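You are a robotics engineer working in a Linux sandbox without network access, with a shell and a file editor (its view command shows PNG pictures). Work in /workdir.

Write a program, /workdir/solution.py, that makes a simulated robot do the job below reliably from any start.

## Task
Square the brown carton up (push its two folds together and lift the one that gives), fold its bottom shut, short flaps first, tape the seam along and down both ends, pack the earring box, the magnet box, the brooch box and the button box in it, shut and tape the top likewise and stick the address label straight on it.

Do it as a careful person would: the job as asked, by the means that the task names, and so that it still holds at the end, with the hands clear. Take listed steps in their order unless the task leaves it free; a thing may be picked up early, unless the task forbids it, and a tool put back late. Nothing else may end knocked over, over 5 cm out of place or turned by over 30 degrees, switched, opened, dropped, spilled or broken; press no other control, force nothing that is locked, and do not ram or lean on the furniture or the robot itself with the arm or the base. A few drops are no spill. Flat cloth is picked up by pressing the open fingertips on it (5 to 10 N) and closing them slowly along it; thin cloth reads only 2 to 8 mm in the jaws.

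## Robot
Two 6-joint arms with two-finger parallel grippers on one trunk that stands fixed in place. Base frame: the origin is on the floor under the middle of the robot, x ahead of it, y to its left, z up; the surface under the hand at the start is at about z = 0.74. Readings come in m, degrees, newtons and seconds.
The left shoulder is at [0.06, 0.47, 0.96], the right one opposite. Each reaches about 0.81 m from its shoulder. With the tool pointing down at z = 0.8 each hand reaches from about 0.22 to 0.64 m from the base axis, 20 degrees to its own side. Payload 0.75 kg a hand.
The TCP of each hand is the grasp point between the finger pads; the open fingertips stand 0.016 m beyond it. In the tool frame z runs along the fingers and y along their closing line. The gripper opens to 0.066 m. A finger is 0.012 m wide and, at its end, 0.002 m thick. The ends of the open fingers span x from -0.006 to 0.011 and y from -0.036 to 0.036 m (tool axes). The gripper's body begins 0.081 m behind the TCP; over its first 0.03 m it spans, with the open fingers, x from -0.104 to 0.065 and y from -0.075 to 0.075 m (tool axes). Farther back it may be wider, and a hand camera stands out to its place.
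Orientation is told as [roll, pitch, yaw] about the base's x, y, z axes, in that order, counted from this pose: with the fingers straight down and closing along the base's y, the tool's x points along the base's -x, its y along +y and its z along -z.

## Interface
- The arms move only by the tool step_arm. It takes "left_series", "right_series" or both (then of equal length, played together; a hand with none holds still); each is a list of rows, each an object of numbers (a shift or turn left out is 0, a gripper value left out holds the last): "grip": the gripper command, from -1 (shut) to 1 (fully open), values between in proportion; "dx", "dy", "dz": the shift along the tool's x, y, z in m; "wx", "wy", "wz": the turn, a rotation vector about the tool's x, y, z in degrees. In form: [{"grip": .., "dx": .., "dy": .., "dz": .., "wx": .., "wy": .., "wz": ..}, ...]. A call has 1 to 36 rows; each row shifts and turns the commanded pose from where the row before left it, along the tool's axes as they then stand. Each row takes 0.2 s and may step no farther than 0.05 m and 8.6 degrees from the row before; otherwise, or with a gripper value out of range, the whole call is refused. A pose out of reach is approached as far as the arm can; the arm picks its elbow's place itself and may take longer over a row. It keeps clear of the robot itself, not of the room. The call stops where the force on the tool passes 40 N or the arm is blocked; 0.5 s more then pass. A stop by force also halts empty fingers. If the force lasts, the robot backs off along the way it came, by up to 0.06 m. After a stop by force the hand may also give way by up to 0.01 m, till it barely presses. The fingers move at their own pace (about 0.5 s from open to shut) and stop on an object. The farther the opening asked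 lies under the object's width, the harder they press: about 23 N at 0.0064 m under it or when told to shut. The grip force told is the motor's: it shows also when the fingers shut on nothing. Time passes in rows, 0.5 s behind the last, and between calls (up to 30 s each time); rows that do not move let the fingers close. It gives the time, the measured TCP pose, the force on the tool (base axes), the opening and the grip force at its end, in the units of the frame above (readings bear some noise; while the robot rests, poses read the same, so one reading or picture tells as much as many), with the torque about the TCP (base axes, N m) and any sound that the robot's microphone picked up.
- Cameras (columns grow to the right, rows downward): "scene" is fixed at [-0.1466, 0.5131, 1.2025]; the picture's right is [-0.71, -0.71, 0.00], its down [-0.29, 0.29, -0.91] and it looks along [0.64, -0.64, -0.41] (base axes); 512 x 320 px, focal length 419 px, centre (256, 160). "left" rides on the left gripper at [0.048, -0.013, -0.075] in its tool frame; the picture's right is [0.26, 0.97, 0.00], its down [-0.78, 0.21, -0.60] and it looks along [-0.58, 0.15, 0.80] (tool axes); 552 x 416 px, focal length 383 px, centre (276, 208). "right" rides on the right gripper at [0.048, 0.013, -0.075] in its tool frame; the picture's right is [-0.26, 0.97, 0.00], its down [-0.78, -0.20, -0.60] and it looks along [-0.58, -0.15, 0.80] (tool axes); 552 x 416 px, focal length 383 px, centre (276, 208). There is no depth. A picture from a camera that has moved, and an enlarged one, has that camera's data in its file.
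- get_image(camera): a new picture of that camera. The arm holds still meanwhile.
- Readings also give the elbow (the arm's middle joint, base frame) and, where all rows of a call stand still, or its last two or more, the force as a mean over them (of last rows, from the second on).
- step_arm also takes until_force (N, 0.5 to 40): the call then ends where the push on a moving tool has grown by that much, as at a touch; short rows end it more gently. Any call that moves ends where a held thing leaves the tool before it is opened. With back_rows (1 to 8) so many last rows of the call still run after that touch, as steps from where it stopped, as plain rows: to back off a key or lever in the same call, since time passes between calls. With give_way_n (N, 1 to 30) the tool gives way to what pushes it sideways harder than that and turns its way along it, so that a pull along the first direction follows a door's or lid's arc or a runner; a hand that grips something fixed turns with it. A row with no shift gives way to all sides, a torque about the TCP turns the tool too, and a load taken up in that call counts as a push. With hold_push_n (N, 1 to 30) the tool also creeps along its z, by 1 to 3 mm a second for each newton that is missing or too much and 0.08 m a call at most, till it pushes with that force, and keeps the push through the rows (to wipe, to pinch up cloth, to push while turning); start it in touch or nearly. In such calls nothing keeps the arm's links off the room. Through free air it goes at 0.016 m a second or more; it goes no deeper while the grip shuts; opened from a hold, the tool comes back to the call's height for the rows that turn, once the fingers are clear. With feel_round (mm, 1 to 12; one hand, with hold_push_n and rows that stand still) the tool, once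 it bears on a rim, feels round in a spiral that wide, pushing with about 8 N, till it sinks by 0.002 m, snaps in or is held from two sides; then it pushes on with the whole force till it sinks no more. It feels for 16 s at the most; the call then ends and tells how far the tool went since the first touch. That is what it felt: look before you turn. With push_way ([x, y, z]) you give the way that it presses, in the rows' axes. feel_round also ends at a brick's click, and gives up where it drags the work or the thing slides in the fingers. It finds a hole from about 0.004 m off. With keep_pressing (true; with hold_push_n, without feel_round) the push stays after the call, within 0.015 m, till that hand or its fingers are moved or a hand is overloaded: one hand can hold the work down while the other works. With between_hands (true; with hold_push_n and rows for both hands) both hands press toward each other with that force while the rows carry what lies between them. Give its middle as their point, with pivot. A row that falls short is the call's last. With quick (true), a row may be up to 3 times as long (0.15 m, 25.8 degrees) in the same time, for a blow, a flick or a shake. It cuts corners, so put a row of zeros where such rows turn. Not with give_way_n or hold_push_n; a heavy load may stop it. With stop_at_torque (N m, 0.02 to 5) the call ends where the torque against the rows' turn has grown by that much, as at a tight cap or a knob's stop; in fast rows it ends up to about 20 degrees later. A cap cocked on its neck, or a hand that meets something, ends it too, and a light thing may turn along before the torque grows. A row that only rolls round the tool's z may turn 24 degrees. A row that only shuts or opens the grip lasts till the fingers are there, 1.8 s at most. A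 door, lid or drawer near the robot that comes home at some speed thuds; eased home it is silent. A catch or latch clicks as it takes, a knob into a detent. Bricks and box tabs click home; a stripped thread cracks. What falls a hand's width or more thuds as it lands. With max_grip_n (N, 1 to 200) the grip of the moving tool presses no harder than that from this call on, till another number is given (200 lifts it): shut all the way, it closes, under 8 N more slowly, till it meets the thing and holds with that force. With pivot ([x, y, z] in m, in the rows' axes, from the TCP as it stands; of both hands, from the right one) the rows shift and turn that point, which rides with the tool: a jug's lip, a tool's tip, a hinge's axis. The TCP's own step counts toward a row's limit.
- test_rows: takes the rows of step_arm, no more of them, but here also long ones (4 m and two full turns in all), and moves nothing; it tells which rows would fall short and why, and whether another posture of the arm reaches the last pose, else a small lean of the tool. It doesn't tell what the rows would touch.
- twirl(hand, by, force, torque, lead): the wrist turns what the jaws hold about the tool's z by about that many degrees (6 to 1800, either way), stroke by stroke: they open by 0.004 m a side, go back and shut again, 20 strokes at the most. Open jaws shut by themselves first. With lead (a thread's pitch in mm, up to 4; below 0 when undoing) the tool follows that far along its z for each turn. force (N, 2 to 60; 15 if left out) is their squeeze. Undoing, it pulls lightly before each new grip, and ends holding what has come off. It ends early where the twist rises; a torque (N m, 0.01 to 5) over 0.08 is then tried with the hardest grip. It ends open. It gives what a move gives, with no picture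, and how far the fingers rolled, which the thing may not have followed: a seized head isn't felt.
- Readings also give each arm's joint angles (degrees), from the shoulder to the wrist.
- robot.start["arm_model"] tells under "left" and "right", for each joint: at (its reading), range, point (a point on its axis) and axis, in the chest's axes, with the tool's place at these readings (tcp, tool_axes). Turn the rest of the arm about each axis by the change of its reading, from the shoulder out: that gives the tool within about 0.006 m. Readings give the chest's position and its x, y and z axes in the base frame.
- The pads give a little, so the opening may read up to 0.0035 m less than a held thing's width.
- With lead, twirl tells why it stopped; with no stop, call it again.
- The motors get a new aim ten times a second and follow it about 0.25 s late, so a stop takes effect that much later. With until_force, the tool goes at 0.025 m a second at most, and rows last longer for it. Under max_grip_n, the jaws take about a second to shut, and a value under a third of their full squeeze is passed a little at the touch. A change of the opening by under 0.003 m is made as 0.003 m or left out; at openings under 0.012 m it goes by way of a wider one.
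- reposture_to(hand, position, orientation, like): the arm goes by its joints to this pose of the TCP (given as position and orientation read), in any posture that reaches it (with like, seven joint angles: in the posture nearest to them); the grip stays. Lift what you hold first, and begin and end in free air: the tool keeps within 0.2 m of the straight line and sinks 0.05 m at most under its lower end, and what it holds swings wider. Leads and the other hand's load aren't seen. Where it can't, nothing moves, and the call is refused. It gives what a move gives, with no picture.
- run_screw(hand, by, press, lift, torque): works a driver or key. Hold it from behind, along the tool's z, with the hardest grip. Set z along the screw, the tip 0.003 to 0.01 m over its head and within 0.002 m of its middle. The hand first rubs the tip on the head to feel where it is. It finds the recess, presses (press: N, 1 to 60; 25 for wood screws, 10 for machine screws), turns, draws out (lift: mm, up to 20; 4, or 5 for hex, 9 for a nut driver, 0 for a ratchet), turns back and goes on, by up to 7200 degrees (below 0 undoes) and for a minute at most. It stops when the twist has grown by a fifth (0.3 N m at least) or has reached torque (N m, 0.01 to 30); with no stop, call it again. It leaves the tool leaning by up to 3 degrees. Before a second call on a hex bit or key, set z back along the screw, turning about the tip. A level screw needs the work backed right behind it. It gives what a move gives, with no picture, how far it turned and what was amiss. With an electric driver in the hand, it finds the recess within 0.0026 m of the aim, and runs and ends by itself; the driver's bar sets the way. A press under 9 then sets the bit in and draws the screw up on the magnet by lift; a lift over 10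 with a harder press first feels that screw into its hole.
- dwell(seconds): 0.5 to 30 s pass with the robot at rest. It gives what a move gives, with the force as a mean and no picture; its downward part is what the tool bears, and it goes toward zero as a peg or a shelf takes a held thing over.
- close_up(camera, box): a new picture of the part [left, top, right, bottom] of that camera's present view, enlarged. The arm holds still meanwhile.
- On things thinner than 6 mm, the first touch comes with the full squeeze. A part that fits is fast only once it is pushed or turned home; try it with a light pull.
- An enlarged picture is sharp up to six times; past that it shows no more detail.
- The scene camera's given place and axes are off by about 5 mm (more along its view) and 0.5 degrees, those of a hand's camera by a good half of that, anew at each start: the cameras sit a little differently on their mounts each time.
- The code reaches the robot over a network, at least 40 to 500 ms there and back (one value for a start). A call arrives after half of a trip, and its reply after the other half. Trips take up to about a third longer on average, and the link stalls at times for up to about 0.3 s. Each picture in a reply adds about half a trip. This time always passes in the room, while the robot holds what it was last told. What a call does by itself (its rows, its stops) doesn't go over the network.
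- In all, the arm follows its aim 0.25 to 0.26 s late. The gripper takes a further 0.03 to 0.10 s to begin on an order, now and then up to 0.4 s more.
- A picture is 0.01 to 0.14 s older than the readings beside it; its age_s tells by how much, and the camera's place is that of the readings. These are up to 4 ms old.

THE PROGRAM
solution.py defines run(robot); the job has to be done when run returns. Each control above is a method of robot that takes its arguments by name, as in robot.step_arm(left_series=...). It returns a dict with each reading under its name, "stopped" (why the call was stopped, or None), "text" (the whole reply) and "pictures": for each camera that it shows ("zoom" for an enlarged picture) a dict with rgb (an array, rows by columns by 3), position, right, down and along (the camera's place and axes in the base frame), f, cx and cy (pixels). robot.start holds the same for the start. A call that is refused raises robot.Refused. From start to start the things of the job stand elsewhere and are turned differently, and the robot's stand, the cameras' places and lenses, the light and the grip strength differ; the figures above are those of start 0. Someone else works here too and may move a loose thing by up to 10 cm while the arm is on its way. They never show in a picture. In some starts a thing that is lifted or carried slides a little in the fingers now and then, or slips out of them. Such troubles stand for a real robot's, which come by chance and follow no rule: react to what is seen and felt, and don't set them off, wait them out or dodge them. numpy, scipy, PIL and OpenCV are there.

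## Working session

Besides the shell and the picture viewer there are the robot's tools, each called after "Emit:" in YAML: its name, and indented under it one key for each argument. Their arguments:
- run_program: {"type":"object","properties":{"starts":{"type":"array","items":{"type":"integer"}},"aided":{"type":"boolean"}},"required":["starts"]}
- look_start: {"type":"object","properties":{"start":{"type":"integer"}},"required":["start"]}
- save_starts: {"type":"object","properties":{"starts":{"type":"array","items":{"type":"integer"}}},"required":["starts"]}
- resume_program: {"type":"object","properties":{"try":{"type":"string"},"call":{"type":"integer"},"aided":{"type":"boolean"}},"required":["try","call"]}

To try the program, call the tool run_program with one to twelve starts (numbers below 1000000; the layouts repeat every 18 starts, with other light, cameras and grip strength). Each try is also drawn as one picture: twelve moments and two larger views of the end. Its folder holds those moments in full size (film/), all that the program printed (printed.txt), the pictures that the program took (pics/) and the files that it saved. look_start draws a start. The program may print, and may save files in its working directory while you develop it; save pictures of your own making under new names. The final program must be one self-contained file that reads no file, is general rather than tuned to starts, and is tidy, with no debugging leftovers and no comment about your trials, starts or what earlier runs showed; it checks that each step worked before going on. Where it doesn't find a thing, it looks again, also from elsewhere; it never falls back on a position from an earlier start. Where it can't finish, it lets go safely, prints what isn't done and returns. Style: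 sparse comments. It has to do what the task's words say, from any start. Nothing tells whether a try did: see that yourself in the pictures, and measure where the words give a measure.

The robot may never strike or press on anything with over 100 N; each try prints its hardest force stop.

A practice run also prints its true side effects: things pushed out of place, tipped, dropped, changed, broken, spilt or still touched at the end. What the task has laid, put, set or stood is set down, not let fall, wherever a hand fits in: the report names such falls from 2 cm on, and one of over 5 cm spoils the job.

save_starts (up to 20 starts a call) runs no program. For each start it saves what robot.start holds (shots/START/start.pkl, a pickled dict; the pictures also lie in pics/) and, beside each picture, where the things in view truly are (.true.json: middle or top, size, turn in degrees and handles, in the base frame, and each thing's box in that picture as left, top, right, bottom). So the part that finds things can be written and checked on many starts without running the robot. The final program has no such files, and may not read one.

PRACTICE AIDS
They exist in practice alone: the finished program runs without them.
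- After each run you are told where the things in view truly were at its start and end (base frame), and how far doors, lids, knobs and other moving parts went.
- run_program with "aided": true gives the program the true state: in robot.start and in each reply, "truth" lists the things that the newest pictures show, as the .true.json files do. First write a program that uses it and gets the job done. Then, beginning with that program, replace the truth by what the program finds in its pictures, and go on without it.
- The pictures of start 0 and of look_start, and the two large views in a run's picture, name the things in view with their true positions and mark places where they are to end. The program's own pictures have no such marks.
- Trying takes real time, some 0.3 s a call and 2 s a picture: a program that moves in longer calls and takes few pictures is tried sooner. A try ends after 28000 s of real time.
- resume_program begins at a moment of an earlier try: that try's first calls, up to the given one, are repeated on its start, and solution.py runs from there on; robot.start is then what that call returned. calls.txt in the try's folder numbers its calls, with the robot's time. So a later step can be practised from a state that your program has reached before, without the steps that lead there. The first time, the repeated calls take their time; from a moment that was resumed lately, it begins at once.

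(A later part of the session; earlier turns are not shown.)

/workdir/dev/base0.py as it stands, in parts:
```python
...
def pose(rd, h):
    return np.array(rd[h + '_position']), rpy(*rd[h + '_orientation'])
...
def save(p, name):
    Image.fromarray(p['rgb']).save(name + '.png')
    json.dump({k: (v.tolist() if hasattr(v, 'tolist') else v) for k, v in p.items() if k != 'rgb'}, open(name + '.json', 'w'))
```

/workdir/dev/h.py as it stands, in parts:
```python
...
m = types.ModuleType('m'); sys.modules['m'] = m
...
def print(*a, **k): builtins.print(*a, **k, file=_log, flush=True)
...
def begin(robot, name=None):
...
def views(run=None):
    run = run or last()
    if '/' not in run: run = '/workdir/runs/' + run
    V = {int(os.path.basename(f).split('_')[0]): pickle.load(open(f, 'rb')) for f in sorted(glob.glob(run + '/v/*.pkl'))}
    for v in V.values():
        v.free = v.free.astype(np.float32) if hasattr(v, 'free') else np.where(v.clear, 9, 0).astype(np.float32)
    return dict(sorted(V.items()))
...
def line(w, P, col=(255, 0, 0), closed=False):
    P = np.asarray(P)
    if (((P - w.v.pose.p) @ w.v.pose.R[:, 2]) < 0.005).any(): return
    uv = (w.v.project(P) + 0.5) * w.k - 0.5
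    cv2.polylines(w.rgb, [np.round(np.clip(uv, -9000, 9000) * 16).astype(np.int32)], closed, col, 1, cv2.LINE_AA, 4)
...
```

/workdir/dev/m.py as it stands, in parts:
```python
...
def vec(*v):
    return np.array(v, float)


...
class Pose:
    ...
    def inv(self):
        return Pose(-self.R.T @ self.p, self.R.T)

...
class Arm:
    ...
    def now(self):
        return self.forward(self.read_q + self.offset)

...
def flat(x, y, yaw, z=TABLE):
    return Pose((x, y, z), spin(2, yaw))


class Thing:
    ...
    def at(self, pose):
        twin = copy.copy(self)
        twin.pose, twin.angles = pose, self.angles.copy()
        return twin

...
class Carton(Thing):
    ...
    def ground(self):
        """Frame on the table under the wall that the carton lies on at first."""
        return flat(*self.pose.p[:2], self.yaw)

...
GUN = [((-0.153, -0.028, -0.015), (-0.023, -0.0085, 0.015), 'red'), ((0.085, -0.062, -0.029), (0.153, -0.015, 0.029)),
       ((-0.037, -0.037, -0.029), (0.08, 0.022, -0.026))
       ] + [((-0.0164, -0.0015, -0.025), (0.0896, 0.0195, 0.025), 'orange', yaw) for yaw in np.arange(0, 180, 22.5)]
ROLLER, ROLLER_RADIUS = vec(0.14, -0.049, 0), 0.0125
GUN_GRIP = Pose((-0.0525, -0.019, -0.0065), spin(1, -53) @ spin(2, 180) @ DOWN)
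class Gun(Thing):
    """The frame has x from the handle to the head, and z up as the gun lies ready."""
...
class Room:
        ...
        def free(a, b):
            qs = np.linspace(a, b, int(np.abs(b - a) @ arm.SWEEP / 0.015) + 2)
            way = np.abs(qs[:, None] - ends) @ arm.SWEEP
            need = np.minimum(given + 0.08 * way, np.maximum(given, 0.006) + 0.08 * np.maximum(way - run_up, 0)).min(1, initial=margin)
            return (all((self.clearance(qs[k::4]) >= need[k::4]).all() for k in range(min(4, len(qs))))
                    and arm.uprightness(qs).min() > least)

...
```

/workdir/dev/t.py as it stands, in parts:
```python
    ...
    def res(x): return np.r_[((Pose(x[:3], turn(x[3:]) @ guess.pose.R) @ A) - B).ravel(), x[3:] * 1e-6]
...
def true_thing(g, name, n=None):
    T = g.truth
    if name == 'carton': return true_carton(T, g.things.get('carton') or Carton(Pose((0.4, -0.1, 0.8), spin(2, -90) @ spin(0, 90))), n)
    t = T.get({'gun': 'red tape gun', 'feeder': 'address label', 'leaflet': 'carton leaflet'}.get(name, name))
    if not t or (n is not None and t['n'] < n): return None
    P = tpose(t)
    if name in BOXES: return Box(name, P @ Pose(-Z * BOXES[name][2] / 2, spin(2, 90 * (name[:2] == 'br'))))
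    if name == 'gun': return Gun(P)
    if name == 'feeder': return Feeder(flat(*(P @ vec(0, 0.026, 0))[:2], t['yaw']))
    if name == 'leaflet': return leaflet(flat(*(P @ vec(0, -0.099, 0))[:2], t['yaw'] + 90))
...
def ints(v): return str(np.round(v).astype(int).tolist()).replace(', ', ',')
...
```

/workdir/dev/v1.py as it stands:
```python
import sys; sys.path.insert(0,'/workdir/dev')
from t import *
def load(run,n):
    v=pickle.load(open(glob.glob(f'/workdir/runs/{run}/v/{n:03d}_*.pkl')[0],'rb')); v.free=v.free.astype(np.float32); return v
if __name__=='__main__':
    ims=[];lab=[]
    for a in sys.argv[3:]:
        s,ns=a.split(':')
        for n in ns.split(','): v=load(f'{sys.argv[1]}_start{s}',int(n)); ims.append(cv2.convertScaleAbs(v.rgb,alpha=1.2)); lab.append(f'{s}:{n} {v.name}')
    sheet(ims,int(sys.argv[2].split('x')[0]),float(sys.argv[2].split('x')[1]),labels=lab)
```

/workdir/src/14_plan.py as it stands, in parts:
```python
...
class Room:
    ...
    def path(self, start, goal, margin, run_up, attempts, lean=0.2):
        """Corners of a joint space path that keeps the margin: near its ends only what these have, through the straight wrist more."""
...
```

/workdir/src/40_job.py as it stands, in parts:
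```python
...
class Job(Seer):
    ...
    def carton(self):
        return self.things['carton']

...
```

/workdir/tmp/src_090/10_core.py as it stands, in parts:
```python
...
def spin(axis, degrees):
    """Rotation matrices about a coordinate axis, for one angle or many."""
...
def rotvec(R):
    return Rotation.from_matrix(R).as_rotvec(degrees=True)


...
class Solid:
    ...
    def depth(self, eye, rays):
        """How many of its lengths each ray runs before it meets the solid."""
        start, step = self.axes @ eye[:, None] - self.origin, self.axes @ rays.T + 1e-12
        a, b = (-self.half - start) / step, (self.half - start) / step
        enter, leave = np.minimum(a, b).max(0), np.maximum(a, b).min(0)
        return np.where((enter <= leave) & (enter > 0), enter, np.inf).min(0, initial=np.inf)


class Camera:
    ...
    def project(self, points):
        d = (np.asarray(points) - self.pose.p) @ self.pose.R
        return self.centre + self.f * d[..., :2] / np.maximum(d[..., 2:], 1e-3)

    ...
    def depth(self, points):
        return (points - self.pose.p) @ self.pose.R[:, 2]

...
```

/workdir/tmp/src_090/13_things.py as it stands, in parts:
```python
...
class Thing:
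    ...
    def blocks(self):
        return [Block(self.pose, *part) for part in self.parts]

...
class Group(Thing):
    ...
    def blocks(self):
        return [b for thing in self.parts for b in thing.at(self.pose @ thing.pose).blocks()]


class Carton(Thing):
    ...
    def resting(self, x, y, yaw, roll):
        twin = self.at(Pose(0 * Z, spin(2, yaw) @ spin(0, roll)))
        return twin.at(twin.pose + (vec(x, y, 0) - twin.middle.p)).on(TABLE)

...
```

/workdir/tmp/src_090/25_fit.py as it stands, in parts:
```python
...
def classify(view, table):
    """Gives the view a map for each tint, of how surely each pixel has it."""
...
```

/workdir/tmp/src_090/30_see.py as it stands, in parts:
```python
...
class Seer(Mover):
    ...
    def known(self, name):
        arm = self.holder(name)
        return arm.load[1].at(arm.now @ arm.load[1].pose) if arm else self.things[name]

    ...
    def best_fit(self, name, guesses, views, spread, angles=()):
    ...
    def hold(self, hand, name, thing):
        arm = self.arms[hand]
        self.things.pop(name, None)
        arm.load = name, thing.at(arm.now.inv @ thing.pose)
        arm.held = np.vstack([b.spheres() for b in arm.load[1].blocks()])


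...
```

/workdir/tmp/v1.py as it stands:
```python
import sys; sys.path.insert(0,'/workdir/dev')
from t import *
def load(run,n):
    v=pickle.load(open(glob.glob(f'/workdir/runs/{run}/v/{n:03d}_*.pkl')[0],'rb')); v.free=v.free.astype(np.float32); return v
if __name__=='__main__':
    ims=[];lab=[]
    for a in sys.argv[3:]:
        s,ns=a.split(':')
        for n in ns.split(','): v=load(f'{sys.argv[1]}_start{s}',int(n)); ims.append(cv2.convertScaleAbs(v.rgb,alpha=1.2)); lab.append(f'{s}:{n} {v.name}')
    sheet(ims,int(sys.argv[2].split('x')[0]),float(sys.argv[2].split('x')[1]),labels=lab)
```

```bash
cd /workdir && cat src/25_fit.py | sed -n 60,172p; grep -n "GUN\|ROLLER" src/13_things.py src/10_core.py; python3 - <<'EOF'
import sys; sys.path.insert(0,'dev')
from t import *
import glob
out=[]
for f in sorted(glob.glob('ck/*.pkl'), key=os.path.getmtime)[-420:]:
    try: g=pickle.load(open(f,'rb'))
    except Exception as e: continue
    r=g.reading
    if r['right_finger_force']>1 or r['left_finger_force']>1: out.append((os.path.basename(f)[:-4], r['left_finger_force'], r['right_finger_force']))
builtins.print(out[-60:])
EOF
```

```text
        votes = np.tanh(votes / max(len(views) / 3, 1.5)) / len(points) * (0.3 if tint == 'orange' else 1)
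        for total, yaw in zip(score, yaws):
            offsets = np.round((points - thing.middle.p) @ spin(2, yaw).T / cell).astype(int) + first
            for (i, j, _), k in zip(offsets, layer):
                total += votes[i:i + total.shape[0], j:j + total.shape[1], k]
    peaks = np.argwhere(score == ndimage.maximum_filter(score, (3, 5, 5), mode='nearest'))
    return [thing.changed(np.r_[vec(ticks[0][i + first], ticks[1][j + first]) - thing.middle.p[:2], 0, 0, 0, yaws[k], 0 * thing.angles])
            for k, i, j in peaks[np.argsort(-score[tuple(peaks.T)])[:count]]]


class Fit:
    """Draws the outline of a thing onto the edges in the views; spread is how far each freedom may be off."""
    LINE = np.arange(-18, 19)

    def __init__(self, thing, views, others, spread, frame=None, reach=0.024):
        self.thing, self.views, self.others, self.spread, self.frame = thing, views, others, np.asarray(spread, float), frame
        self.moved = np.zeros(len(self.spread))
        blocks, rim = thing.blocks(), []
        spacing = np.clip(np.ptp(thing.corner_points(), axis=0).max() / 22, 0.007, 0.013)
        for (k, block), a, s, t in product(enumerate(blocks), range(3), (-1, 1), (-1, 1)):
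            along, u, v = np.roll(np.eye(3), -a, 0) * [[1], [s], [t]]
            n = round(2 * block.half[a] / spacing) * bool(block.tint)
            rim += [(k, (along * ((2 * i + 1) / n - 1) + u + v) * block.half, along, u, v) for i in range(n)]
        self.part, self.rim = np.array([r[0] for r in rim]), np.array([r[1:] for r in rim])
        self.tints = np.array([b.tint or '' for b in blocks])
        self.doubt, self.hits, self.seen_part = self.spread, np.zeros(0), np.zeros(0)
        for share in (1, 0.65, 0.4, 0.25, 0, 0) if views else ():
            self.improve(max(share * reach, 0.004))
        self.agreement, self.score = self.hits.sum() / (len(self.hits) + 4), (self.hits - 0.4).sum()
        size = np.ptp(thing.corner_points(), axis=0).max()
        self.blur = max(*self.doubt[:3], *np.radians(self.doubt[3:6]) * size / 2) if self.agreement > 0.55 else np.inf
        self.sure = self.blur < 0.0026

    def missed(self, angle):
        """Whether the parts of a carton that this angle bends are in view but not where they should be."""
        hits = self.hits[np.isin(self.seen_part, Carton.bent_by(angle))]
        return len(hits) > 3 and hits.mean() < 0.55

    def evidence(self, angle):
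        """Counts for these parts their edges, and their colour where they stand out from the rest."""
        own, blocks = Carton.bent_by(angle), self.thing.blocks()
        points = np.vstack([blocks[k].pose.p + 0.85 * (blocks[k].points(0.02) - blocks[k].pose.p) for k in own])
        rest, total = Solid([b for k, b in enumerate(blocks) if k not in own]), (self.hits[np.isin(self.seen_part, own)] - 0.4).sum()
        for view in self.views:
            eye = view.pose.p
            alone = points[view.shows(points) & np.isinf(rest.depth(eye, points - eye)) & (self.others.depth(eye, points - eye) > 1)]
            total += 20 * (view.tint('brown', view.project(alone)) - 0.7).sum() / len(points)
        return total

    def placed(self, thing):
        solid = Solid(thing.blocks())
        rim = self.rim @ np.swapaxes(solid.R[self.part], 1, 2)
        rim[:, 0] += solid.p[self.part]
        return np.moveaxis(rim, 1, 0)

    def edges(self, view, reach, points, along, u, v):
        """For the outline's points in view: index, outward way, offset of the picture's edge, its strength and the pixel size."""
        rays, blocks, eye = points - view.pose.p, self.thing.blocks(), view.pose.p
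        index = np.flatnonzero(((u * rays).sum(1) * (v * rays).sum(1) < 0) & view.shows(points))
        out = np.cross(rays[index], along[index])
        out *= np.sign((out * (u + v)[index]).sum(1, keepdims=True)) / np.linalg.norm(out, axis=1, keepdims=True)
        far, tints = np.linalg.norm(rays[index], axis=1), self.tints[self.part[index]]
        front = np.minimum(Solid(blocks).depth(eye, rays[index] + 0.0003 * out), self.others.depth(eye, rays[index] - 0.002 * out))
        behind = np.full(len(index), np.inf)
        for tint in set(tints):
            alike = Solid([b for b in blocks if b.tint == tint])
            behind[tints == tint] = np.minimum(*(alike.depth(eye, (rays[index] + past * out)[tints == tint]) for past in (0.0006, 0.0045)))
        keep = ((front - 1) * far > -0.004) & ((behind - 1) * far > 0.02)
        index, out, tints, outer = index[keep], out[keep], tints[keep], np.isinf(behind[keep])
        pixel = view.depth(points[index]) / view.f
        step = np.maximum(reach / 14, 0.6 * pixel)
        line = points[index, None] + (step[:, None] * self.LINE)[..., None] * out[:, None]
        pixels = view.project(line)
        own = np.zeros(pixels.shape[:2])
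        for tint in set(tints):
            own[tints == tint] = view.tint(tint, pixels[tints == tint])
        inside, outside = (sum(own[:, 4 + k:own.shape[1] - 4 + k] for k in ks) / 3 for ks in ((-4, -3, -2), (2, 3, 4)))
        colour = view.sample(view.rgb, pixels).astype(float)
        slope = np.linalg.norm(colour[:, 5:-3] - colour[:, 3:-5], axis=2)
        contrast = slope / (slope + 0.3 * colour[:, 4:-4].mean(2) + 8)
        seen = ndimage.minimum_filter1d(view.shows(line), 9, axis=1)[:, 4:-4]
        strength = seen * np.where(outer[:, None], np.maximum(inside - outside, 0) * (0.5 + contrast), inside * contrast)
        best = (strength * (1 - (self.LINE[4:-4] / 20) ** 2)).argmax(1)
        near = (np.abs(np.arange(slope.shape[1]) - best[:, None]) <= 2) * slope ** 4 + 1e-9
        offset = near @ self.LINE[4:-4] / near.sum(1) * step
        keep = seen[:, 14]
        return index[keep], out[keep], offset[keep], np.clip(strength.max(1) * 2.5 - 0.5, 0, 1)[keep], pixel[keep]

    def improve(self, reach):
        thing, free, frame = self.thing, len(self.spread), self.frame or Pose(self.thing.middle.p)
        rim = self.placed(thing)
        bends = [self.placed(thing.changed(row))[0] - rim[0] if spread > 0.5 else 0 * rim[0]
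                 for row, spread in zip(np.eye(free)[6:], self.spread[6:])]
        rows, offsets, strengths, noises, parts = [], [], [], [], []
        for k, view in enumerate(self.views):
            index, out, offset, strength, pixel = self.edges(view, reach, *rim)
            shifts = np.zeros((len(index), len(self.views), 3))
            shifts[:, k] = out
            rows.append(np.column_stack([out @ frame.R, np.radians(np.cross(rim[0][index] - frame.p, out)) @ frame.R,
                                         *[(bend[index] * out).sum(1) for bend in bends], shifts.reshape(len(index), 3 * len(self.views))]))
            offsets.append(offset), strengths.append(strength), noises.append(np.hypot(0.0008, 0.7 * pixel)), parts.append(self.part[index])
        J, offset, strength, noise, self.seen_part = map(np.concatenate, (rows, offsets, strengths, noises, parts))
        # Each view may be off as a whole, the more the farther away it is.
        spread = np.r_[self.spread, np.repeat([0.0006 + 0.002 * min(norm(v.pose.p - thing.middle.p), 0.5) for v in self.views], 3)]
        step, miss = 0, offset
        for scale in (0.6, 0.4, 0.25, 0.15, 0.15):
            weight = strength / (1 + (miss / np.maximum(scale * reach, noise)) ** 2) ** 2 / (2 * noise) ** 2
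            covariance = np.linalg.inv(J.T * weight @ J + np.diag(spread ** -2))
            step = covariance @ (J.T @ (weight * offset) - np.pad(self.moved, (0, len(spread) - free)) / spread ** 2)
            miss = offset - J @ step
        self.thing, self.moved = thing.changed(step[:free], frame), self.moved + step[:free]
        self.doubt = np.sqrt(np.diag(covariance))[:free]
        self.hits = (np.abs(miss) < 2 * noise) * np.minimum(2 * strength, 1)
src/13_things.py:168:GUN = [((-0.153, -0.028, -0.015), (-0.023, -0.0085, 0.015), 'red'), ((0.085, -0.062, -0.029), (0.153, -0.015, 0.029)),
src/13_things.py:171:ROLLER, ROLLER_RADIUS = vec(0.14, -0.049, 0), 0.0125
src/13_things.py:172:GUN_GRIP = Pose((-0.0525, -0.019, -0.0065), spin(1, -53) @ spin(2, 180) @ DOWN)
src/13_things.py:179:        super().__init__(pose, GUN)
[('fell2_55', 0.0, 25.8), ('fell1_50', 0.0, 19.0), ('fell2_48', 0.0, 21.9), ('fell2_49', 0.1, 24.4), ('fell2_52', 0.1, 25.0), ('fell2_46', 0.1, 26.0), ('fell2_50', 0.0, 18.5), ('shut_60', 14.2, 24.2), ('shut_59', 3.3, 23.4), ('shut_62', 3.3, 19.6), ('shut_61', 19.4, 24.6), ('shut_57', 21.9, 25.8), ('shut_66', 21.0, 23.3), ('shut_65', 2.4, 19.4), ('shut_64', 8.0, 19.3), ('shut_63', 18.6, 25.2), ('trouble1_59', 11.8, 22.3), ('shut2_60', 0.0, 24.3), ('shut2_62', 7.0, 19.7), ('fill_63', 0.0, 26.4), ('shut2_59', 5.1, 26.1), ('fill_65', 0.0, 19.7), ('shut2_63', 26.4, 25.9), ('fill_64', 0.2, 25.7), ('shut2_61', 12.9, 26.2), ('shut2_57', 0.1, 25.7), ('shut2_65', 15.4, 20.3), ('shut2_64', 13.2, 25.7), ('shut2_66', 0.1, 25.5), ('trouble1_69', 11.9, 0.1), ('shut_67', 4.7, 24.6), ('shut_70', 8.6, 26.0), ('shut_69', 2.7, 21.9), ('shut_73', 23.6, 26.2), ('shut_74', 3.5, 17.2), ('shut_68', 24.6, 25.9), ('shut_72', 17.2, 24.0), ('shut_58', 15.3, 15.7), ('shut_71', 6.0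, 21.8), ('shut_56', 3.1, 15.2), ('shut_75', 2.7, 14.8), ('trouble1_70', 12.2, 0.1), ('fill_67', 0.1, 25.0), ('trouble2_70', 13.0, 0.0), ('shut2_67', 17.0, 24.8), ('fill_74', 0.0, 18.3), ('trouble1_75', 0.1, 14.3), ('trouble1_67', 0.0, 24.6), ('shut2_73', 23.1, 25.5), ('trouble2_75', 12.5, 0.1), ('fill_71', 0.0, 22.2), ('shut2_74', 11.8, 19.1), ('trouble3_69', 13.1, 21.8), ('shut2_71', 10.5, 22.6), ('shut2_58', 4.0, 16.1), ('shut2_68', 0.1, 25.8), ('shut2_72', 0.1, 25.4), ('shut2_75', 0.1, 15.7), ('fill_69', 0.0, 21.8), ('shut2_69', 16.0, 22.0)]
```

```bash
cd /workdir && cat > tmp/e1.py <<'EOF'
import sys; sys.path.insert(0,'/workdir/dev')
from t import *
P=builtins.print
g=begin(None,'shut_56'); V=views('091_start56')
arm=g.right
g.things['carton']=g.carton.resting(0.412,-0.135,-42,0) if 0 else g.things['carton']
def truthpose(v):
    t=v.truth.get('red tape gun')
    return t and (g.gauge@vec(*t['centre']), g.gauge@vec(*t['handles'][0]), t['tilt'])
def report(tag,fit,t):
    T=fit.thing.pose; c,h,tilt=t
    rel=GUN_GRIP@arm.now.inv@T   # in the nominal gun frame
    P(f'{tag} a{fit.agreement:.2f}/{len(fit.hits)} sc{fit.score:.0f} blur{fit.blur*1000:.1f} centre err {ints(T.R.T@(T.p-c)*1000)} handle in fit {ints(T.inv@h*1000)} tilt {np.degrees(np.arccos(T.R[2,2])):.0f}/{tilt} rel {ints(rel.p*1000)} {ints(rotvec(rel.R))} toolrot {ints(rotvec((arm.now.inv@T@GUN_GRIP).R))} roller-v {(T@ROLLER-vec(0.412,-0.135,0))@spin(2,-42)[:,1]*1000:.0f}')
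P([ (n,v.name) for n,v in V.items() if 250<n<285])
def sight(ns):
    vs=[classify(V[n],g.tables[V[n].name]) for n in ns if n in V]
    arm.read_q=[v for v in vs if v.name=='right'][0].read_q; arm.gap=0.022
    g.things.pop('gun',None); g.hold('right','gun',Gun(arm.now@GUN_GRIP.inv))
    t=[truthpose(v) for v in vs if truthpose(v)][0]
    f=g.best_fit('gun',[g.known('gun')],vs,g.HELD); report('HELD ',f,t)
    f2=g.best_fit('gun',[f.thing],vs,g.LOOSE); report('LOOSE',f2,t)
    f3=g.best_fit('gun',[f2.thing],vs,g.LOOSE); report('LOOSE',f3,t)
    return f3
for ns in (range(256,261),range(368,374),range(406,410)):
    P(ns); sight(ns)
EOF
python3 tmp/e1.py; python3 dev/v1.py 091_start56 3x1.0 56:256,257,258,259,260,294 2>&1 | tail -1
```

```text
[(256, 'left'), (257, 'right'), (258, 'scene'), (260, 'left'), (261, 'scene'), (265, 'scene'), (270, 'scene'), (271, 'right'), (279, 'scene'), (280, 'right'), (282, 'scene'), (283, 'right')]
range(256, 261)
HELD  a0.60/85 sc20 blur2.2 centre err [-1,3,-1] handle in fit [-93,-20,2] tilt 87/87 rel [0,0,-1] [0,-2,0] toolrot [0,2,0] roller-v -7
LOOSE a0.61/151 sc34 blur2.6 centre err [-1,2,-5] handle in fit [-92,-16,-3] tilt 90/87 rel [-1,-2,-5] [-8,2,1] toolrot [-4,-2,-7] roller-v 1
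LOOSE a0.60/152 sc33 blur2.7 centre err [-1,2,-5] handle in fit [-93,-16,-3] tilt 90/87 rel [-1,-2,-5] [-8,2,2] toolrot [-3,-2,-7] roller-v 1
range(368, 374)
HELD  a0.68/117 sc35 blur2.3 centre err [-1,3,0] handle in fit [-92,-15,2] tilt 86/87 rel [5,-6,2] [0,-4,-3] toolrot [-3,4,1] roller-v -14
LOOSE a0.77/106 sc43 blur2.8 centre err [-2,2,1] handle in fit [-91,-19,-1] tilt 86/87 rel [4,-6,2] [-2,-3,-5] toolrot [-5,3,2] roller-v -12
LOOSE a0.78/106 sc43 blur2.8 centre err [-2,2,1] handle in fit [-91,-19,0] tilt 86/87 rel [4,-6,2] [-2,-3,-5] toolrot [-5,3,2] roller-v -12
range(406, 410)
HELD  a0.65/93 sc25 blur1.9 centre err [0,4,-1] handle in fit [-93,-21,3] tilt 86/86 rel [-2,0,3] [0,-4,0] toolrot [0,4,0] roller-v -14
LOOSE a0.66/158 sc43 blur2.8 centre err [0,3,-5] handle in fit [-93,-20,0] tilt 88/86 rel [-2,-1,-2] [-8,-1,0] toolrot [-5,1,-6] roller-v -10
LOOSE a0.66/158 sc43 blur2.6 centre err [0,3,-6] handle in fit [-94,-20,2] tilt 86/86 rel [-2,-1,-2] [-8,-2,0] toolrot [-5,2,-7] roller-v -13
IndexError: list index out of range
```

```bash
cd /workdir && sed -n 160,190p src/13_things.py; cat >> tmp/e1.py <<'EOF'
def draw(ns, thing, name):
    ims=[]
    for n in ns:
        if n not in V: continue
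        v=V[n]; im=np.ascontiguousarray(v.rgb.astype(np.uint8)).copy()
        for b in thing.blocks():
            C=b.pose@(CUBE*b.half); px=v.project(C)
            for i in range(8):
                for j in range(i):
                    if (CUBE[i]!=CUBE[j]).sum()==1 and v.depth(C[[i,j]]).min()>0.01: cv2.line(im,tuple(px[i].astype(int)),tuple(px[j].astype(int)),(0,255,0),1)
        ims.append(cv2.resize(im,(552,416)))
    return ims
f=sight(range(256,261)); ims=draw(range(256,261),f.thing,'a'); f=sight(range(368,374)); ims2=draw(range(368,374),f.thing,'b')
from PIL import Image
Image.fromarray(np.vstack([np.hstack(ims[:4]),np.hstack(ims2[:4])])).save('/workdir/tmp/m.png')
EOF
python3 tmp/e1.py | tail -1
```

```text
            for end, angle in zip((1, -1), self.angles[1 + k::4]):
                blocks.append(Block(wall @ Pose(end * high * Z, spin(0, -end * angle)),
                                    (self.BOARD - half, -self.BOARD, 0), (half - self.BOARD, 0, end * self.FLAP), 'brown'))
        return blocks


BOXES = {'earring box': (0.052, 0.052, 0.026), 'magnet box': (0.075, 0.05, 0.03),
         'brooch box': (0.062, 0.05, 0.024), 'button box': (0.08, 0.045, 0.028)}
GUN = [((-0.153, -0.028, -0.015), (-0.023, -0.0085, 0.015), 'red'), ((0.085, -0.062, -0.029), (0.153, -0.015, 0.029)),
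       ((-0.037, -0.037, -0.029), (0.08, 0.022, -0.026))
       ] + [((-0.0164, -0.0015, -0.025), (0.0896, 0.0195, 0.025), 'orange', yaw) for yaw in np.arange(0, 180, 22.5)]
ROLLER, ROLLER_RADIUS = vec(0.14, -0.049, 0), 0.0125
GUN_GRIP = Pose((-0.0525, -0.019, -0.0065), spin(1, -53) @ spin(2, 180) @ DOWN)


class Gun(Thing):
    """The frame has x from the handle to the head, and z up as the gun lies ready."""

    def __init__(self, pose):
        super().__init__(pose, GUN)

    def tumbles(self):
        """Flat, on its back, on either edge, and leaning on something."""
        rests = (0, 0), (180, 5), (-90, 21.5), (90, 6.5), (-55, 12), (-125, 15), (0, 22), (0, -22), (180, 25), (180, -22)
        return [self.at(Pose(self.pose.p, spin(1, -pitch) @ spin(0, roll))).on(TABLE) for roll, pitch in rests]


class Box(Thing):
    """The frame lies in the face it stands on, x along that face's longer side."""

    def __init__(self, name, pose, size=None):
LOOSE a0.78/106 sc43 blur2.8 centre err [-2,2,1] handle in fit [-91,-19,0] tilt 86/87 rel [4,-6,2] [-2,-3,-5] toolrot [-5,3,2] roller-v -12
```

View /workdir/tmp/m.png

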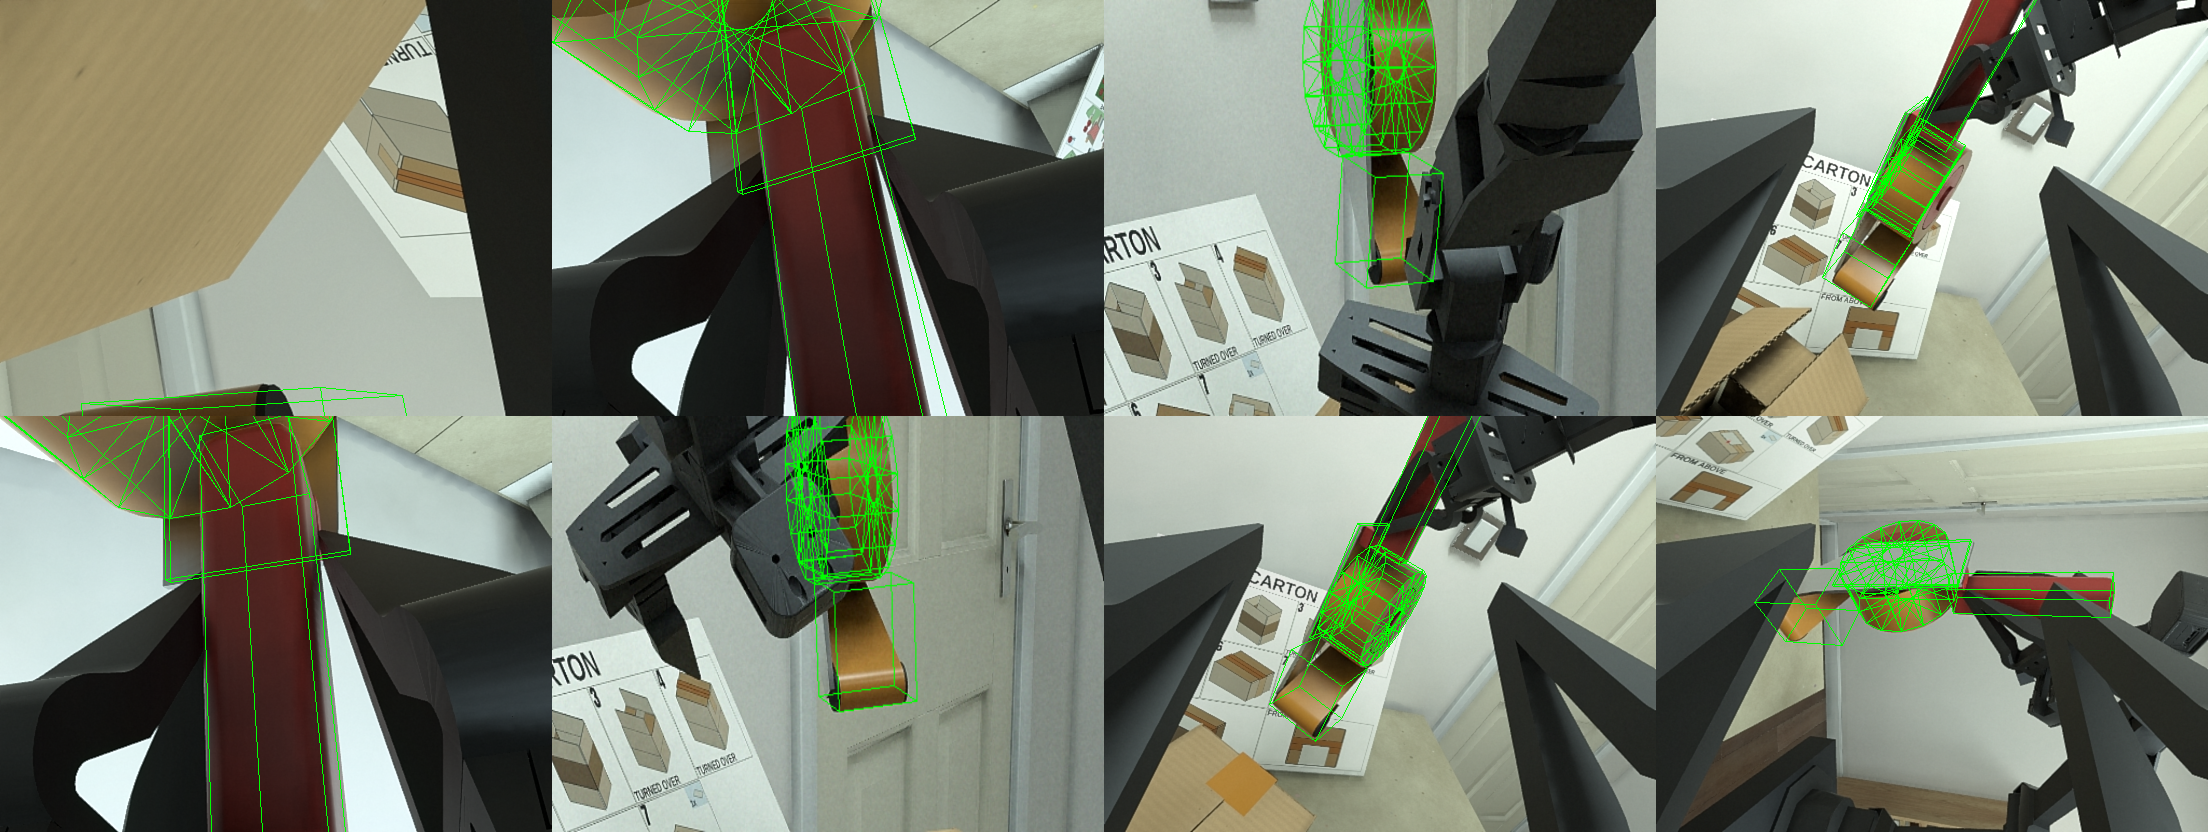

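```bash
cd /workdir && cat > tmp/e2.py <<'EOF'
import sys; sys.path.insert(0,'/workdir/dev')
from t import *
from PIL import Image
V=views('091_start56')
ns=[270,285,299,306,318,328,336,339,345]
ims=[cv2.resize(V[n].rgb.astype(np.uint8),(640,400)) for n in ns]
Image.fromarray(np.vstack([np.hstack(ims[k:k+3]) for k in (0,3,6)])).save('/workdir/tmp/m.png')
EOF
python3 tmp/e2.py
```

```text
(no output)
```

View /workdir/tmp/m.png

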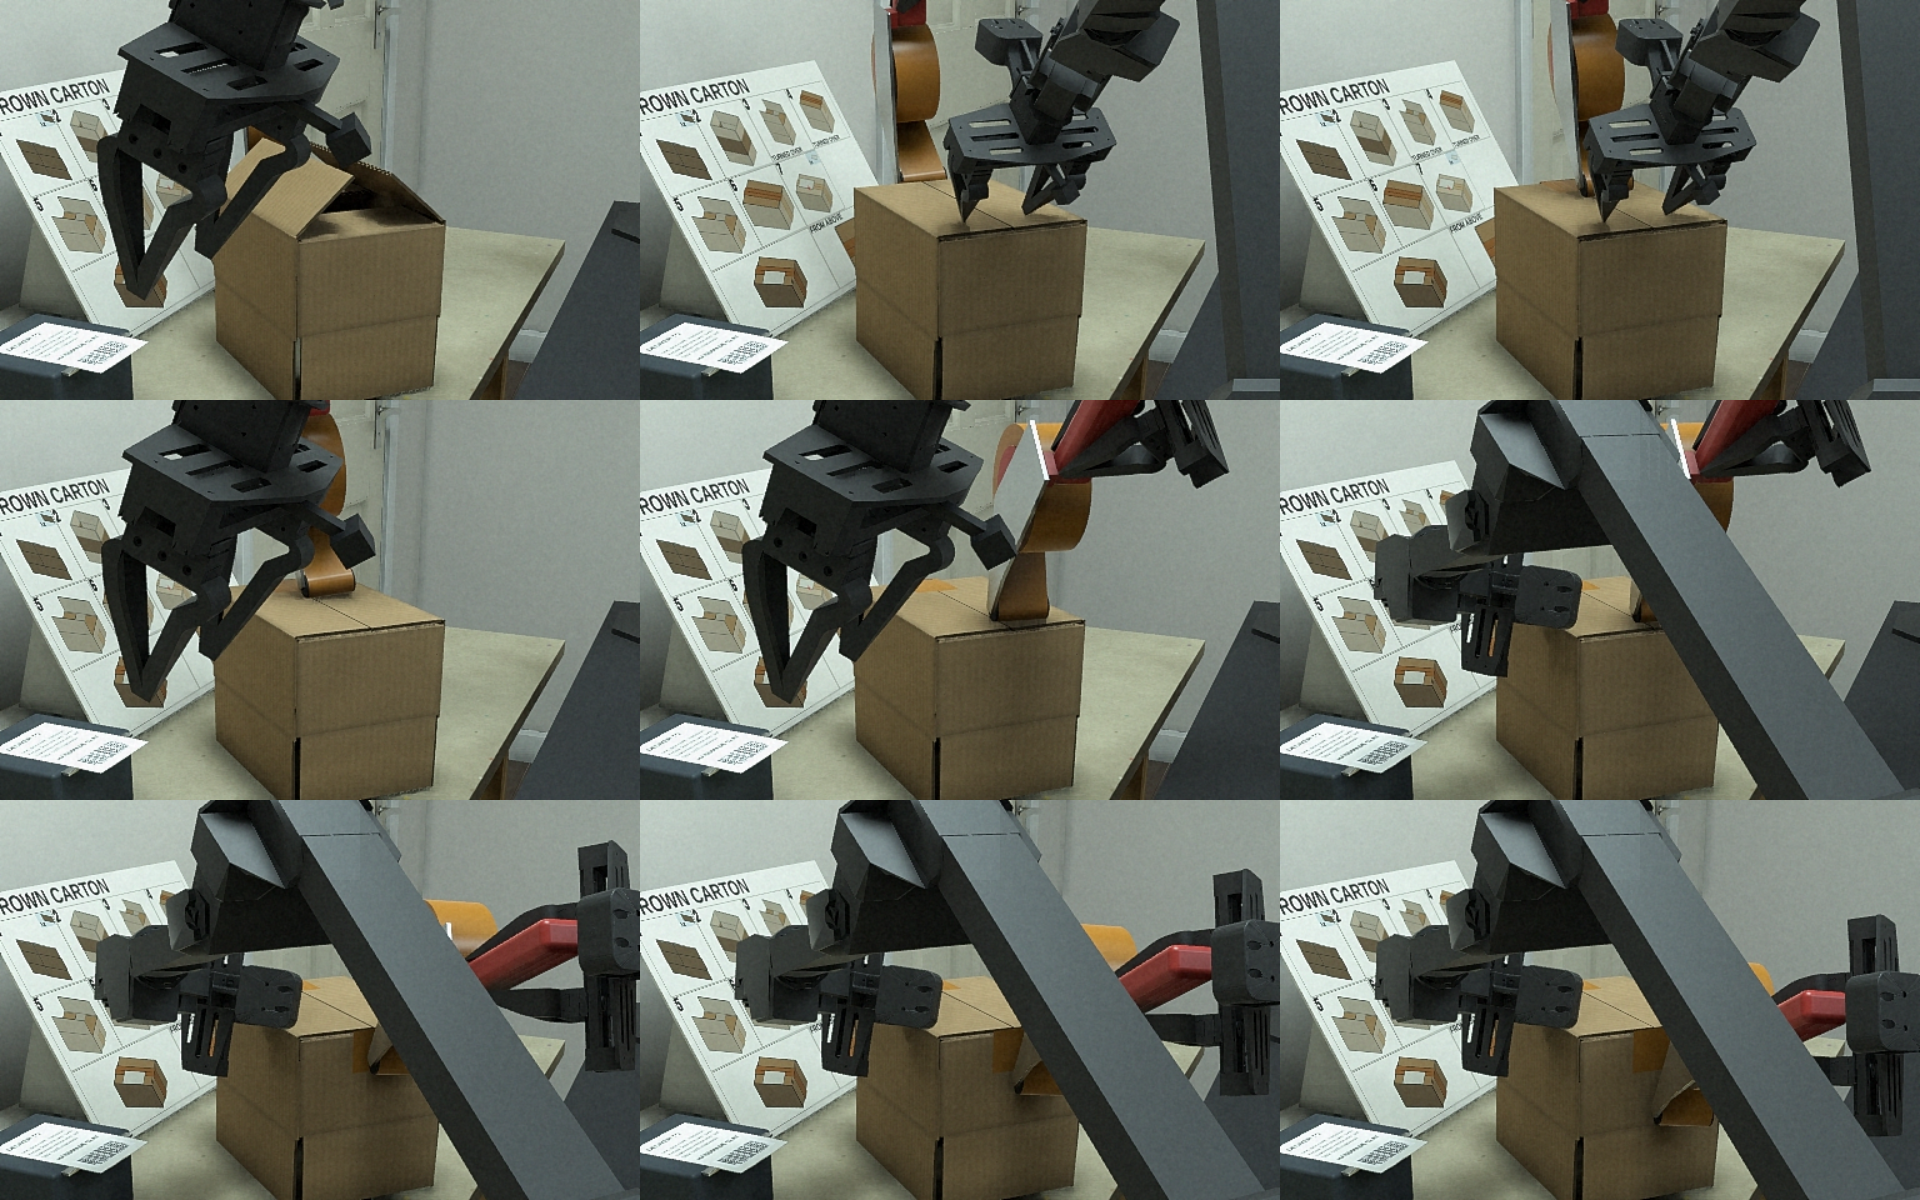

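```bash
cd /workdir && cat > tmp/e3.py <<'EOF'
import sys; sys.path.insert(0,'/workdir/dev')
from t import *
import m
P=builtins.print
cases=[]
for f in sorted(glob.glob('/workdir/runs/08[6-9]_start*/log.txt')+glob.glob('/workdir/runs/09[01]_start*/log.txt')):
    d=os.path.dirname(f); s=d.split('start')[1]; L=open(f).read().split('\n')
    if not os.path.exists(f'/workdir/ck/shut_{s}.pkl'): continue
    for i,l in enumerate(L):
        mm=re.search(r'obs #(\d+)-(\d+) gun \[\d+,-?\d+,1\d\d\d\]',l)
        if mm and any('hold the gun up' in x for x in L[i-3:i]):
            first=any('tape the seam' in x for x in L[i+1:i+3])
            fs=[p for n in range(int(mm[1]),int(mm[2])+1) for p in glob.glob(f'{d}/v/{n:03d}_*.pkl')]
            if fs and any('right' in p for p in fs): cases.append((os.path.basename(d),s,first,fs))
P(len(cases), sum(c[2] for c in cases))
pickle.dump(cases,open('/workdir/tmp/cases.pkl','wb'))
EOF
python3 tmp/e3.py; sed -n 1,75p src/13_things.py; sed -n 1,48p src/25_fit.py
```

```text
152 71


# ---------------------------------------------------------------- the things

def flat(x, y, yaw, z=TABLE):
    return Pose((x, y, z), spin(2, yaw))


class Thing:
    """A rigid thing made of cuboids, each given as the arguments of a Block; one with a face is to be seen from that side only."""
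    face = None

    def __init__(self, pose, parts):
        self.pose, self.parts, self.angles, self.outlines = pose, parts, np.zeros(0), {}

    def blocks(self):
        return [Block(self.pose, *part) for part in self.parts]

    def corner_points(self):
        return np.vstack([b.pose @ (CUBE * b.half) for b in self.blocks()])

    def outline(self):
        """Points all over the thing; twins of the same shape share them."""
        shape = self.angles.round().tobytes()
        if shape not in self.outlines:
            self.outlines[shape] = self.pose.inv @ np.vstack([b.points(0.035) for b in self.blocks()])
        return self.pose @ self.outlines[shape]

    def at(self, pose):
        twin = copy.copy(self)
        twin.pose, twin.angles = pose, self.angles.copy()
        return twin

    def changed(self, step, frame=None):
        """The twin that is shifted, turned and bent by the step, about its middle or in the given frame."""
        frame = frame or Pose(self.middle.p)
        twin = self.at(self.pose.about(frame.p, frame.R @ step[3:6]) + frame.R @ step[:3])
        twin.angles += step[6:]
        return twin

    def faces(self, eye):
        return self.face is None or unit(eye - self.middle.p) @ self.face > 0.3

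    def tumbles(self):
        """The thing tipped over onto its other sides."""
        return []

    def on(self, height):
        return self.at(self.pose + Z * (height - self.corner_points()[:, 2].min()))

    @property
    def play(self):
        """How far each angle may be from what is expected."""
        return self.angles

    @property
    def middle(self):
        return self.pose

    @property
    def yaw(self):
        return heading(self.pose.R[:, 0])


class Group(Thing):
    """Its parts are whole things."""

    def blocks(self):
        return [b for thing in self.parts for b in thing.at(self.pose @ thing.pose).blocks()]


class Carton(Thing):
    """The frame has x along the long walls and z toward the bottom; flap angles count inward from straight on."""
    LONG, WIDE, BOARD, FLAP = 0.21, 0.15, 0.0035, 0.076
    HINGE = 0.048, 0.044


# ---------------------------------------------------------------- fitting models to pictures

# Logarithms of red and blue over green, and the range of brightness, all against the table's.
TINTS = [('table', 0, 0, -1.3, 0.7), ('grey', -0.02, 0.1, -0.7, 9), ('black', -0.02, 0.06, -9, -1.0),
         ('slate', -0.11, 0.17, -9, -0.5), ('paper', 0.03, 0.17, 0.1, 9), ('brown', 0.13, -0.16, -9, 9),
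         ('brown', 0.2, -0.27, -9, 9), ('orange', 0.33, -0.55, -9, 9), ('red', 0.9, 0.03, -9, 9),
         ('earring box', 0.28, 0.22, -9, 9), ('earring box', 0.38, 0.13, -9, 9), ('magnet box', -0.7, 0.1, -9, 9),
         ('magnet box', -1.1, 0.14, -9, 9), ('brooch box', 0.11, -0.75, -9, 9), ('brooch box', 0.14, -1.05, -9, 9),
         ('button box', 0.23, 0.63, -9, 9)]


def chroma(view):
    r, g, b = np.moveaxis(np.log(cv2.GaussianBlur(view.rgb.astype(np.float32), (0, 0), 0.8) + 4), 2, 0)
    return np.dstack([r - g, b - g, g])


def table_colour(views):
    """The commonest colour on the table, unless that is the carton's."""
    spots = np.array(list(product(np.arange(0.31, 0.57, 0.008), np.arange(-0.6, 0.35, 0.008), [TABLE])))
    seen = np.vstack([v.sample(chroma(v), v.project(spots[v.shows(spots)])) for v in views if v.shows(spots).any()])
    seen = seen[seen[:, 2] > np.percentile(seen[:, 2], 90) - 0.8]
    counts = np.sqrt(ndimage.gaussian_filter(np.histogram2d(seen[:, 0], seen[:, 1], 120, [(-0.6, 0.6)] * 2)[0], 1.5))
    peak = np.unravel_index((counts + 0.7 * np.roll(counts, (-13, 16), (0, 1))).argmax(), counts.shape)
    return np.median(seen[np.linalg.norm(seen[:, :2] - (vec(*peak) * 0.01 - 0.595), axis=1) < 0.05], 0)


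def classify(view, table):
    """Gives the view a map for each tint, of how surely each pixel has it."""
    a, b, light = np.moveaxis(chroma(view) - table.astype(np.float32), 2, 0)
    plain = light[(np.hypot(a, b) < 0.035) & (light > -0.8)]
    blur = 0.04 + 2 * np.exp(-light - np.float32(table[2]))
    light = light - (np.median(plain) if len(plain) > 2000 else 0)
    likely = [np.exp(-(np.hypot(a - ta, b - tb) + 0.25 * np.abs(light - np.clip(light, low, high))) / blur * 3)
              for _, ta, tb, low, high in TINTS]
    total, maps = sum(likely) + np.exp(-0.9 / blur), {}
    for (name, *_), share in zip(TINTS, likely):
        maps[name] = maps.get(name, 0) + share / total
    maps.update(brown=maps['brown'] + maps['orange'], orange=0.6 * maps['brown'] + maps['orange'] + maps['red'],
                white=maps['paper'] + maps['grey'])
    view.tints = {name: cv2.convertScaleAbs(share, alpha=255) for name, share in maps.items()}
    return view


def likely_places(thing, views, centre, radius, yaws, count):
    """Twins of the thing, shifted and turned on the level, that lie best within its colours in all views."""
    blocks, cell = [b for b in thing.blocks() if b.tint], 0.008
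```

```bash
cd /workdir && cat > tmp/e4.py <<'EOF'
import sys; sys.path.insert(0,'/workdir/dev')
from t import *
import m
P=builtins.print
cases=pickle.load(open('/workdir/tmp/cases.pkl','rb')); part=int(sys.argv[1]); res=[]
BASE=list(GUN)
for name,s,first,fs in cases[part::2]:
    g=begin(None,f'shut_{s}'); arm=g.right
    vs=[pickle.load(open(p,'rb')) for p in fs]
    for v in vs: v.free=v.free.astype(np.float32)
    vs=[classify(v,g.tables[v.name]) for v in vs]
    t=[v.truth['red tape gun'] for v in vs if 'red tape gun' in v.truth]
    if not t: continue
    t=t[-1]; c,h=g.gauge@vec(*t['centre']),g.gauge@vec(*t['handles'][0])
    arm.read_q=[v for v in vs if v.name=='right'][0].read_q; arm.gap=0.022
    g.things['carton']=g.carton.at(flat(0.412,-0.135,-42)@g.carton.ground.inv@g.carton.pose)
    g.things.pop('gun',None); row=dict(name=name,first=first)
    def err(fit):
        T=fit.thing.pose; a,b=T.inv@c,T.inv@h
        r=a+(a-b)*(0.14/0.093)
        return dict(a=fit.agreement,n=len(fit.hits),score=fit.score,blur=fit.blur,lat=-r[2]*1000,c=a*1000,h=b*1000,tilt=np.degrees(np.arccos(T.R[2,2]))-t['tilt'],pose=arm.now.inv@T)
    for tag,extra in (('',[]),('R',[((0.131,-0.058,-0.024),(0.149,-0.040,0.024),'orange')])):
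        gun=Gun(arm.now@GUN_GRIP.inv); gun.parts=BASE+extra
        g.hold('right','gun',gun)
        f=g.best_fit('gun',[g.known('gun')],vs,g.HELD); row['H'+tag]=err(f)
        f2=g.best_fit('gun',[f.thing],vs,g.LOOSE); row['L'+tag]=err(f2)
    res.append(row)
pickle.dump(res,open(f'/workdir/tmp/res{part}.pkl','wb'))
EOF
time (python3 tmp/e4.py 0 & python3 tmp/e4.py 1; wait)
cat > tmp/e5.py <<'EOF'
import sys; sys.path.insert(0,'/workdir/dev')
from t import *
P=builtins.print
R=sum([pickle.load(open(f'/workdir/tmp/res{k}.pkl','rb')) for k in (0,1)],[])
keys=[k for k in R[0] if k not in('name','first')]
for first in (True,False):
    S=[r for r in R if r['first']==first]; P('first' if first else 'after',len(S))
    for k in keys:
        P(f'{k:4}','lat',ints(np.percentile([r[k]['lat'] for r in S],[0,5,25,50,75,95,100])),'tilt',ints(np.percentile([r[k]['tilt'] for r in S],[0,5,50,95,100])),'a',ints(100*np.percentile([r[k]['a'] for r in S],[0,5,50,95])),'cy',ints(np.percentile([r[k]['c'][1] for r in S],[0,5,50,95,100])))
for r in R:
    if r['first'] and (r['H']['a']<0.67 or abs(r['H']['lat'])>7): P(r['name'],*[f"{k} a{r[k]['a']:.2f} sc{r[k]['score']:.0f} lat{r[k]['lat']:.0f} |" for k in keys])
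EOF
python3 tmp/e5.py
```

```text
first 71
H    lat [-4,-2,1,2,3,5,7] tilt [-2,-1,0,1,1] a [56,60,75,85] cy [-4,-4,-1,1,2]
L    lat [-19,-17,-2,1,3,5,8] tilt [-3,-1,0,3,4] a [54,58,76,86] cy [-3,-3,-1,2,3]
HR   lat [-4,-2,1,2,3,5,7] tilt [-2,-1,0,1,1] a [56,60,75,85] cy [-4,-4,-1,1,2]
LR   lat [-19,-17,-2,1,3,5,8] tilt [-3,-1,0,3,4] a [54,58,76,86] cy [-3,-3,-1,2,3]
after 81
H    lat [-4,0,2,4,5,7,10] tilt [-4,-3,-1,1,1] a [41,48,73,84] cy [-6,-3,-1,2,3]
L    lat [-22,-13,0,2,3,5,10] tilt [-3,-2,0,3,3] a [50,61,74,85] cy [-3,-2,0,2,4]
HR   lat [-4,0,2,4,5,7,10] tilt [-4,-3,-1,1,1] a [41,48,73,84] cy [-6,-3,-1,2,3]
LR   lat [-22,-13,0,2,3,5,10] tilt [-3,-2,0,3,3] a [50,61,74,85] cy [-3,-2,0,2,4]
086_start33 H a0.64 sc27 lat3 | L a0.62 sc26 lat3 | HR a0.64 sc27 lat3 | LR a0.62 sc26 lat3 |
086_start33 H a0.56 sc19 lat1 | L a0.54 sc17 lat2 | HR a0.56 sc19 lat1 | LR a0.54 sc17 lat2 |
086_start33 H a0.59 sc15 lat-2 | L a0.54 sc12 lat-10 | HR a0.59 sc15 lat-2 | LR a0.54 sc12 lat-10 |
089_start57 H a0.59 sc18 lat4 | L a0.65 sc40 lat-13 | HR a0.59 sc18 lat4 | LR a0.65 sc40 lat-13 |
090_start56 H a0.67 sc35 lat2 | L a0.71 sc41 lat2 | HR a0.67 sc35 lat2 | LR a0.71 sc41 lat2 |
090_start56 H a0.60 sc21 lat-2 | L a0.66 sc44 lat-16 | HR a0.60 sc21 lat-2 | LR a0.66 sc44 lat-16 |
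090_start56 H a0.60 sc21 lat-2 | L a0.59 sc32 lat-18 | HR a0.60 sc21 lat-2 | LR a0.59 sc32 lat-18 |
090_start56 H a0.64 sc25 lat0 | L a0.64 sc40 lat-14 | HR a0.64 sc25 lat0 | LR a0.64 sc40 lat-14 |
090_start56 H a0.61 sc22 lat-1 | L a0.66 sc44 lat-18 | HR a0.61 sc22 lat-1 | LR a0.66 sc44 lat-18 |
090_start58 H a0.62 sc40 lat0 | L a0.62 sc42 lat-3 | HR a0.62 sc40 lat0 | LR a0.62 sc42 lat-3 |
090_start69 H a0.63 sc24 lat3 | L a0.57 sc29 lat-12 | HR a0.63 sc24 lat3 | LR a0.57 sc29 lat-12 |
090_start69 H a0.61 sc18 lat-2 | L a0.63 sc32 lat-11 | HR a0.61 sc18 lat-2 | LR a0.63 sc32 lat-11 |
090_start69 H a0.62 sc26 lat2 | L a0.60 sc24 lat0 | HR a0.62 sc26 lat2 | LR a0.60 sc24 lat0 |
090_start70 H a0.67 sc32 lat2 | L a0.66 sc32 lat2 | HR a0.67 sc32 lat2 | LR a0.66 sc32 lat2 |
090_start73 H a0.66 sc27 lat4 | L a0.57 sc30 lat-19 | HR a0.66 sc27 lat4 | LR a0.57 sc30 lat-19 |
090_start75 H a0.67 sc43 lat5 | L a0.67 sc43 lat4 | HR a0.67 sc43 lat5 | LR a0.67 sc43 lat4 |
090_start75 H a0.66 sc32 lat5 | L a0.65 sc31 lat5 | HR a0.66 sc32 lat5 | LR a0.65 sc31 lat5 |
091_start56 H a0.60 sc20 lat-1 | L a0.61 sc34 lat-18 | HR a0.60 sc20 lat-1 | LR a0.61 sc34 lat-18 |
091_start56 H a0.65 sc25 lat-0 | L a0.66 sc43 lat-16 | HR a0.65 sc25 lat-0 | LR a0.66 sc43 lat-16 |
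real	1m33.579s
user	2m58.754s
sys	0m1.122s
```

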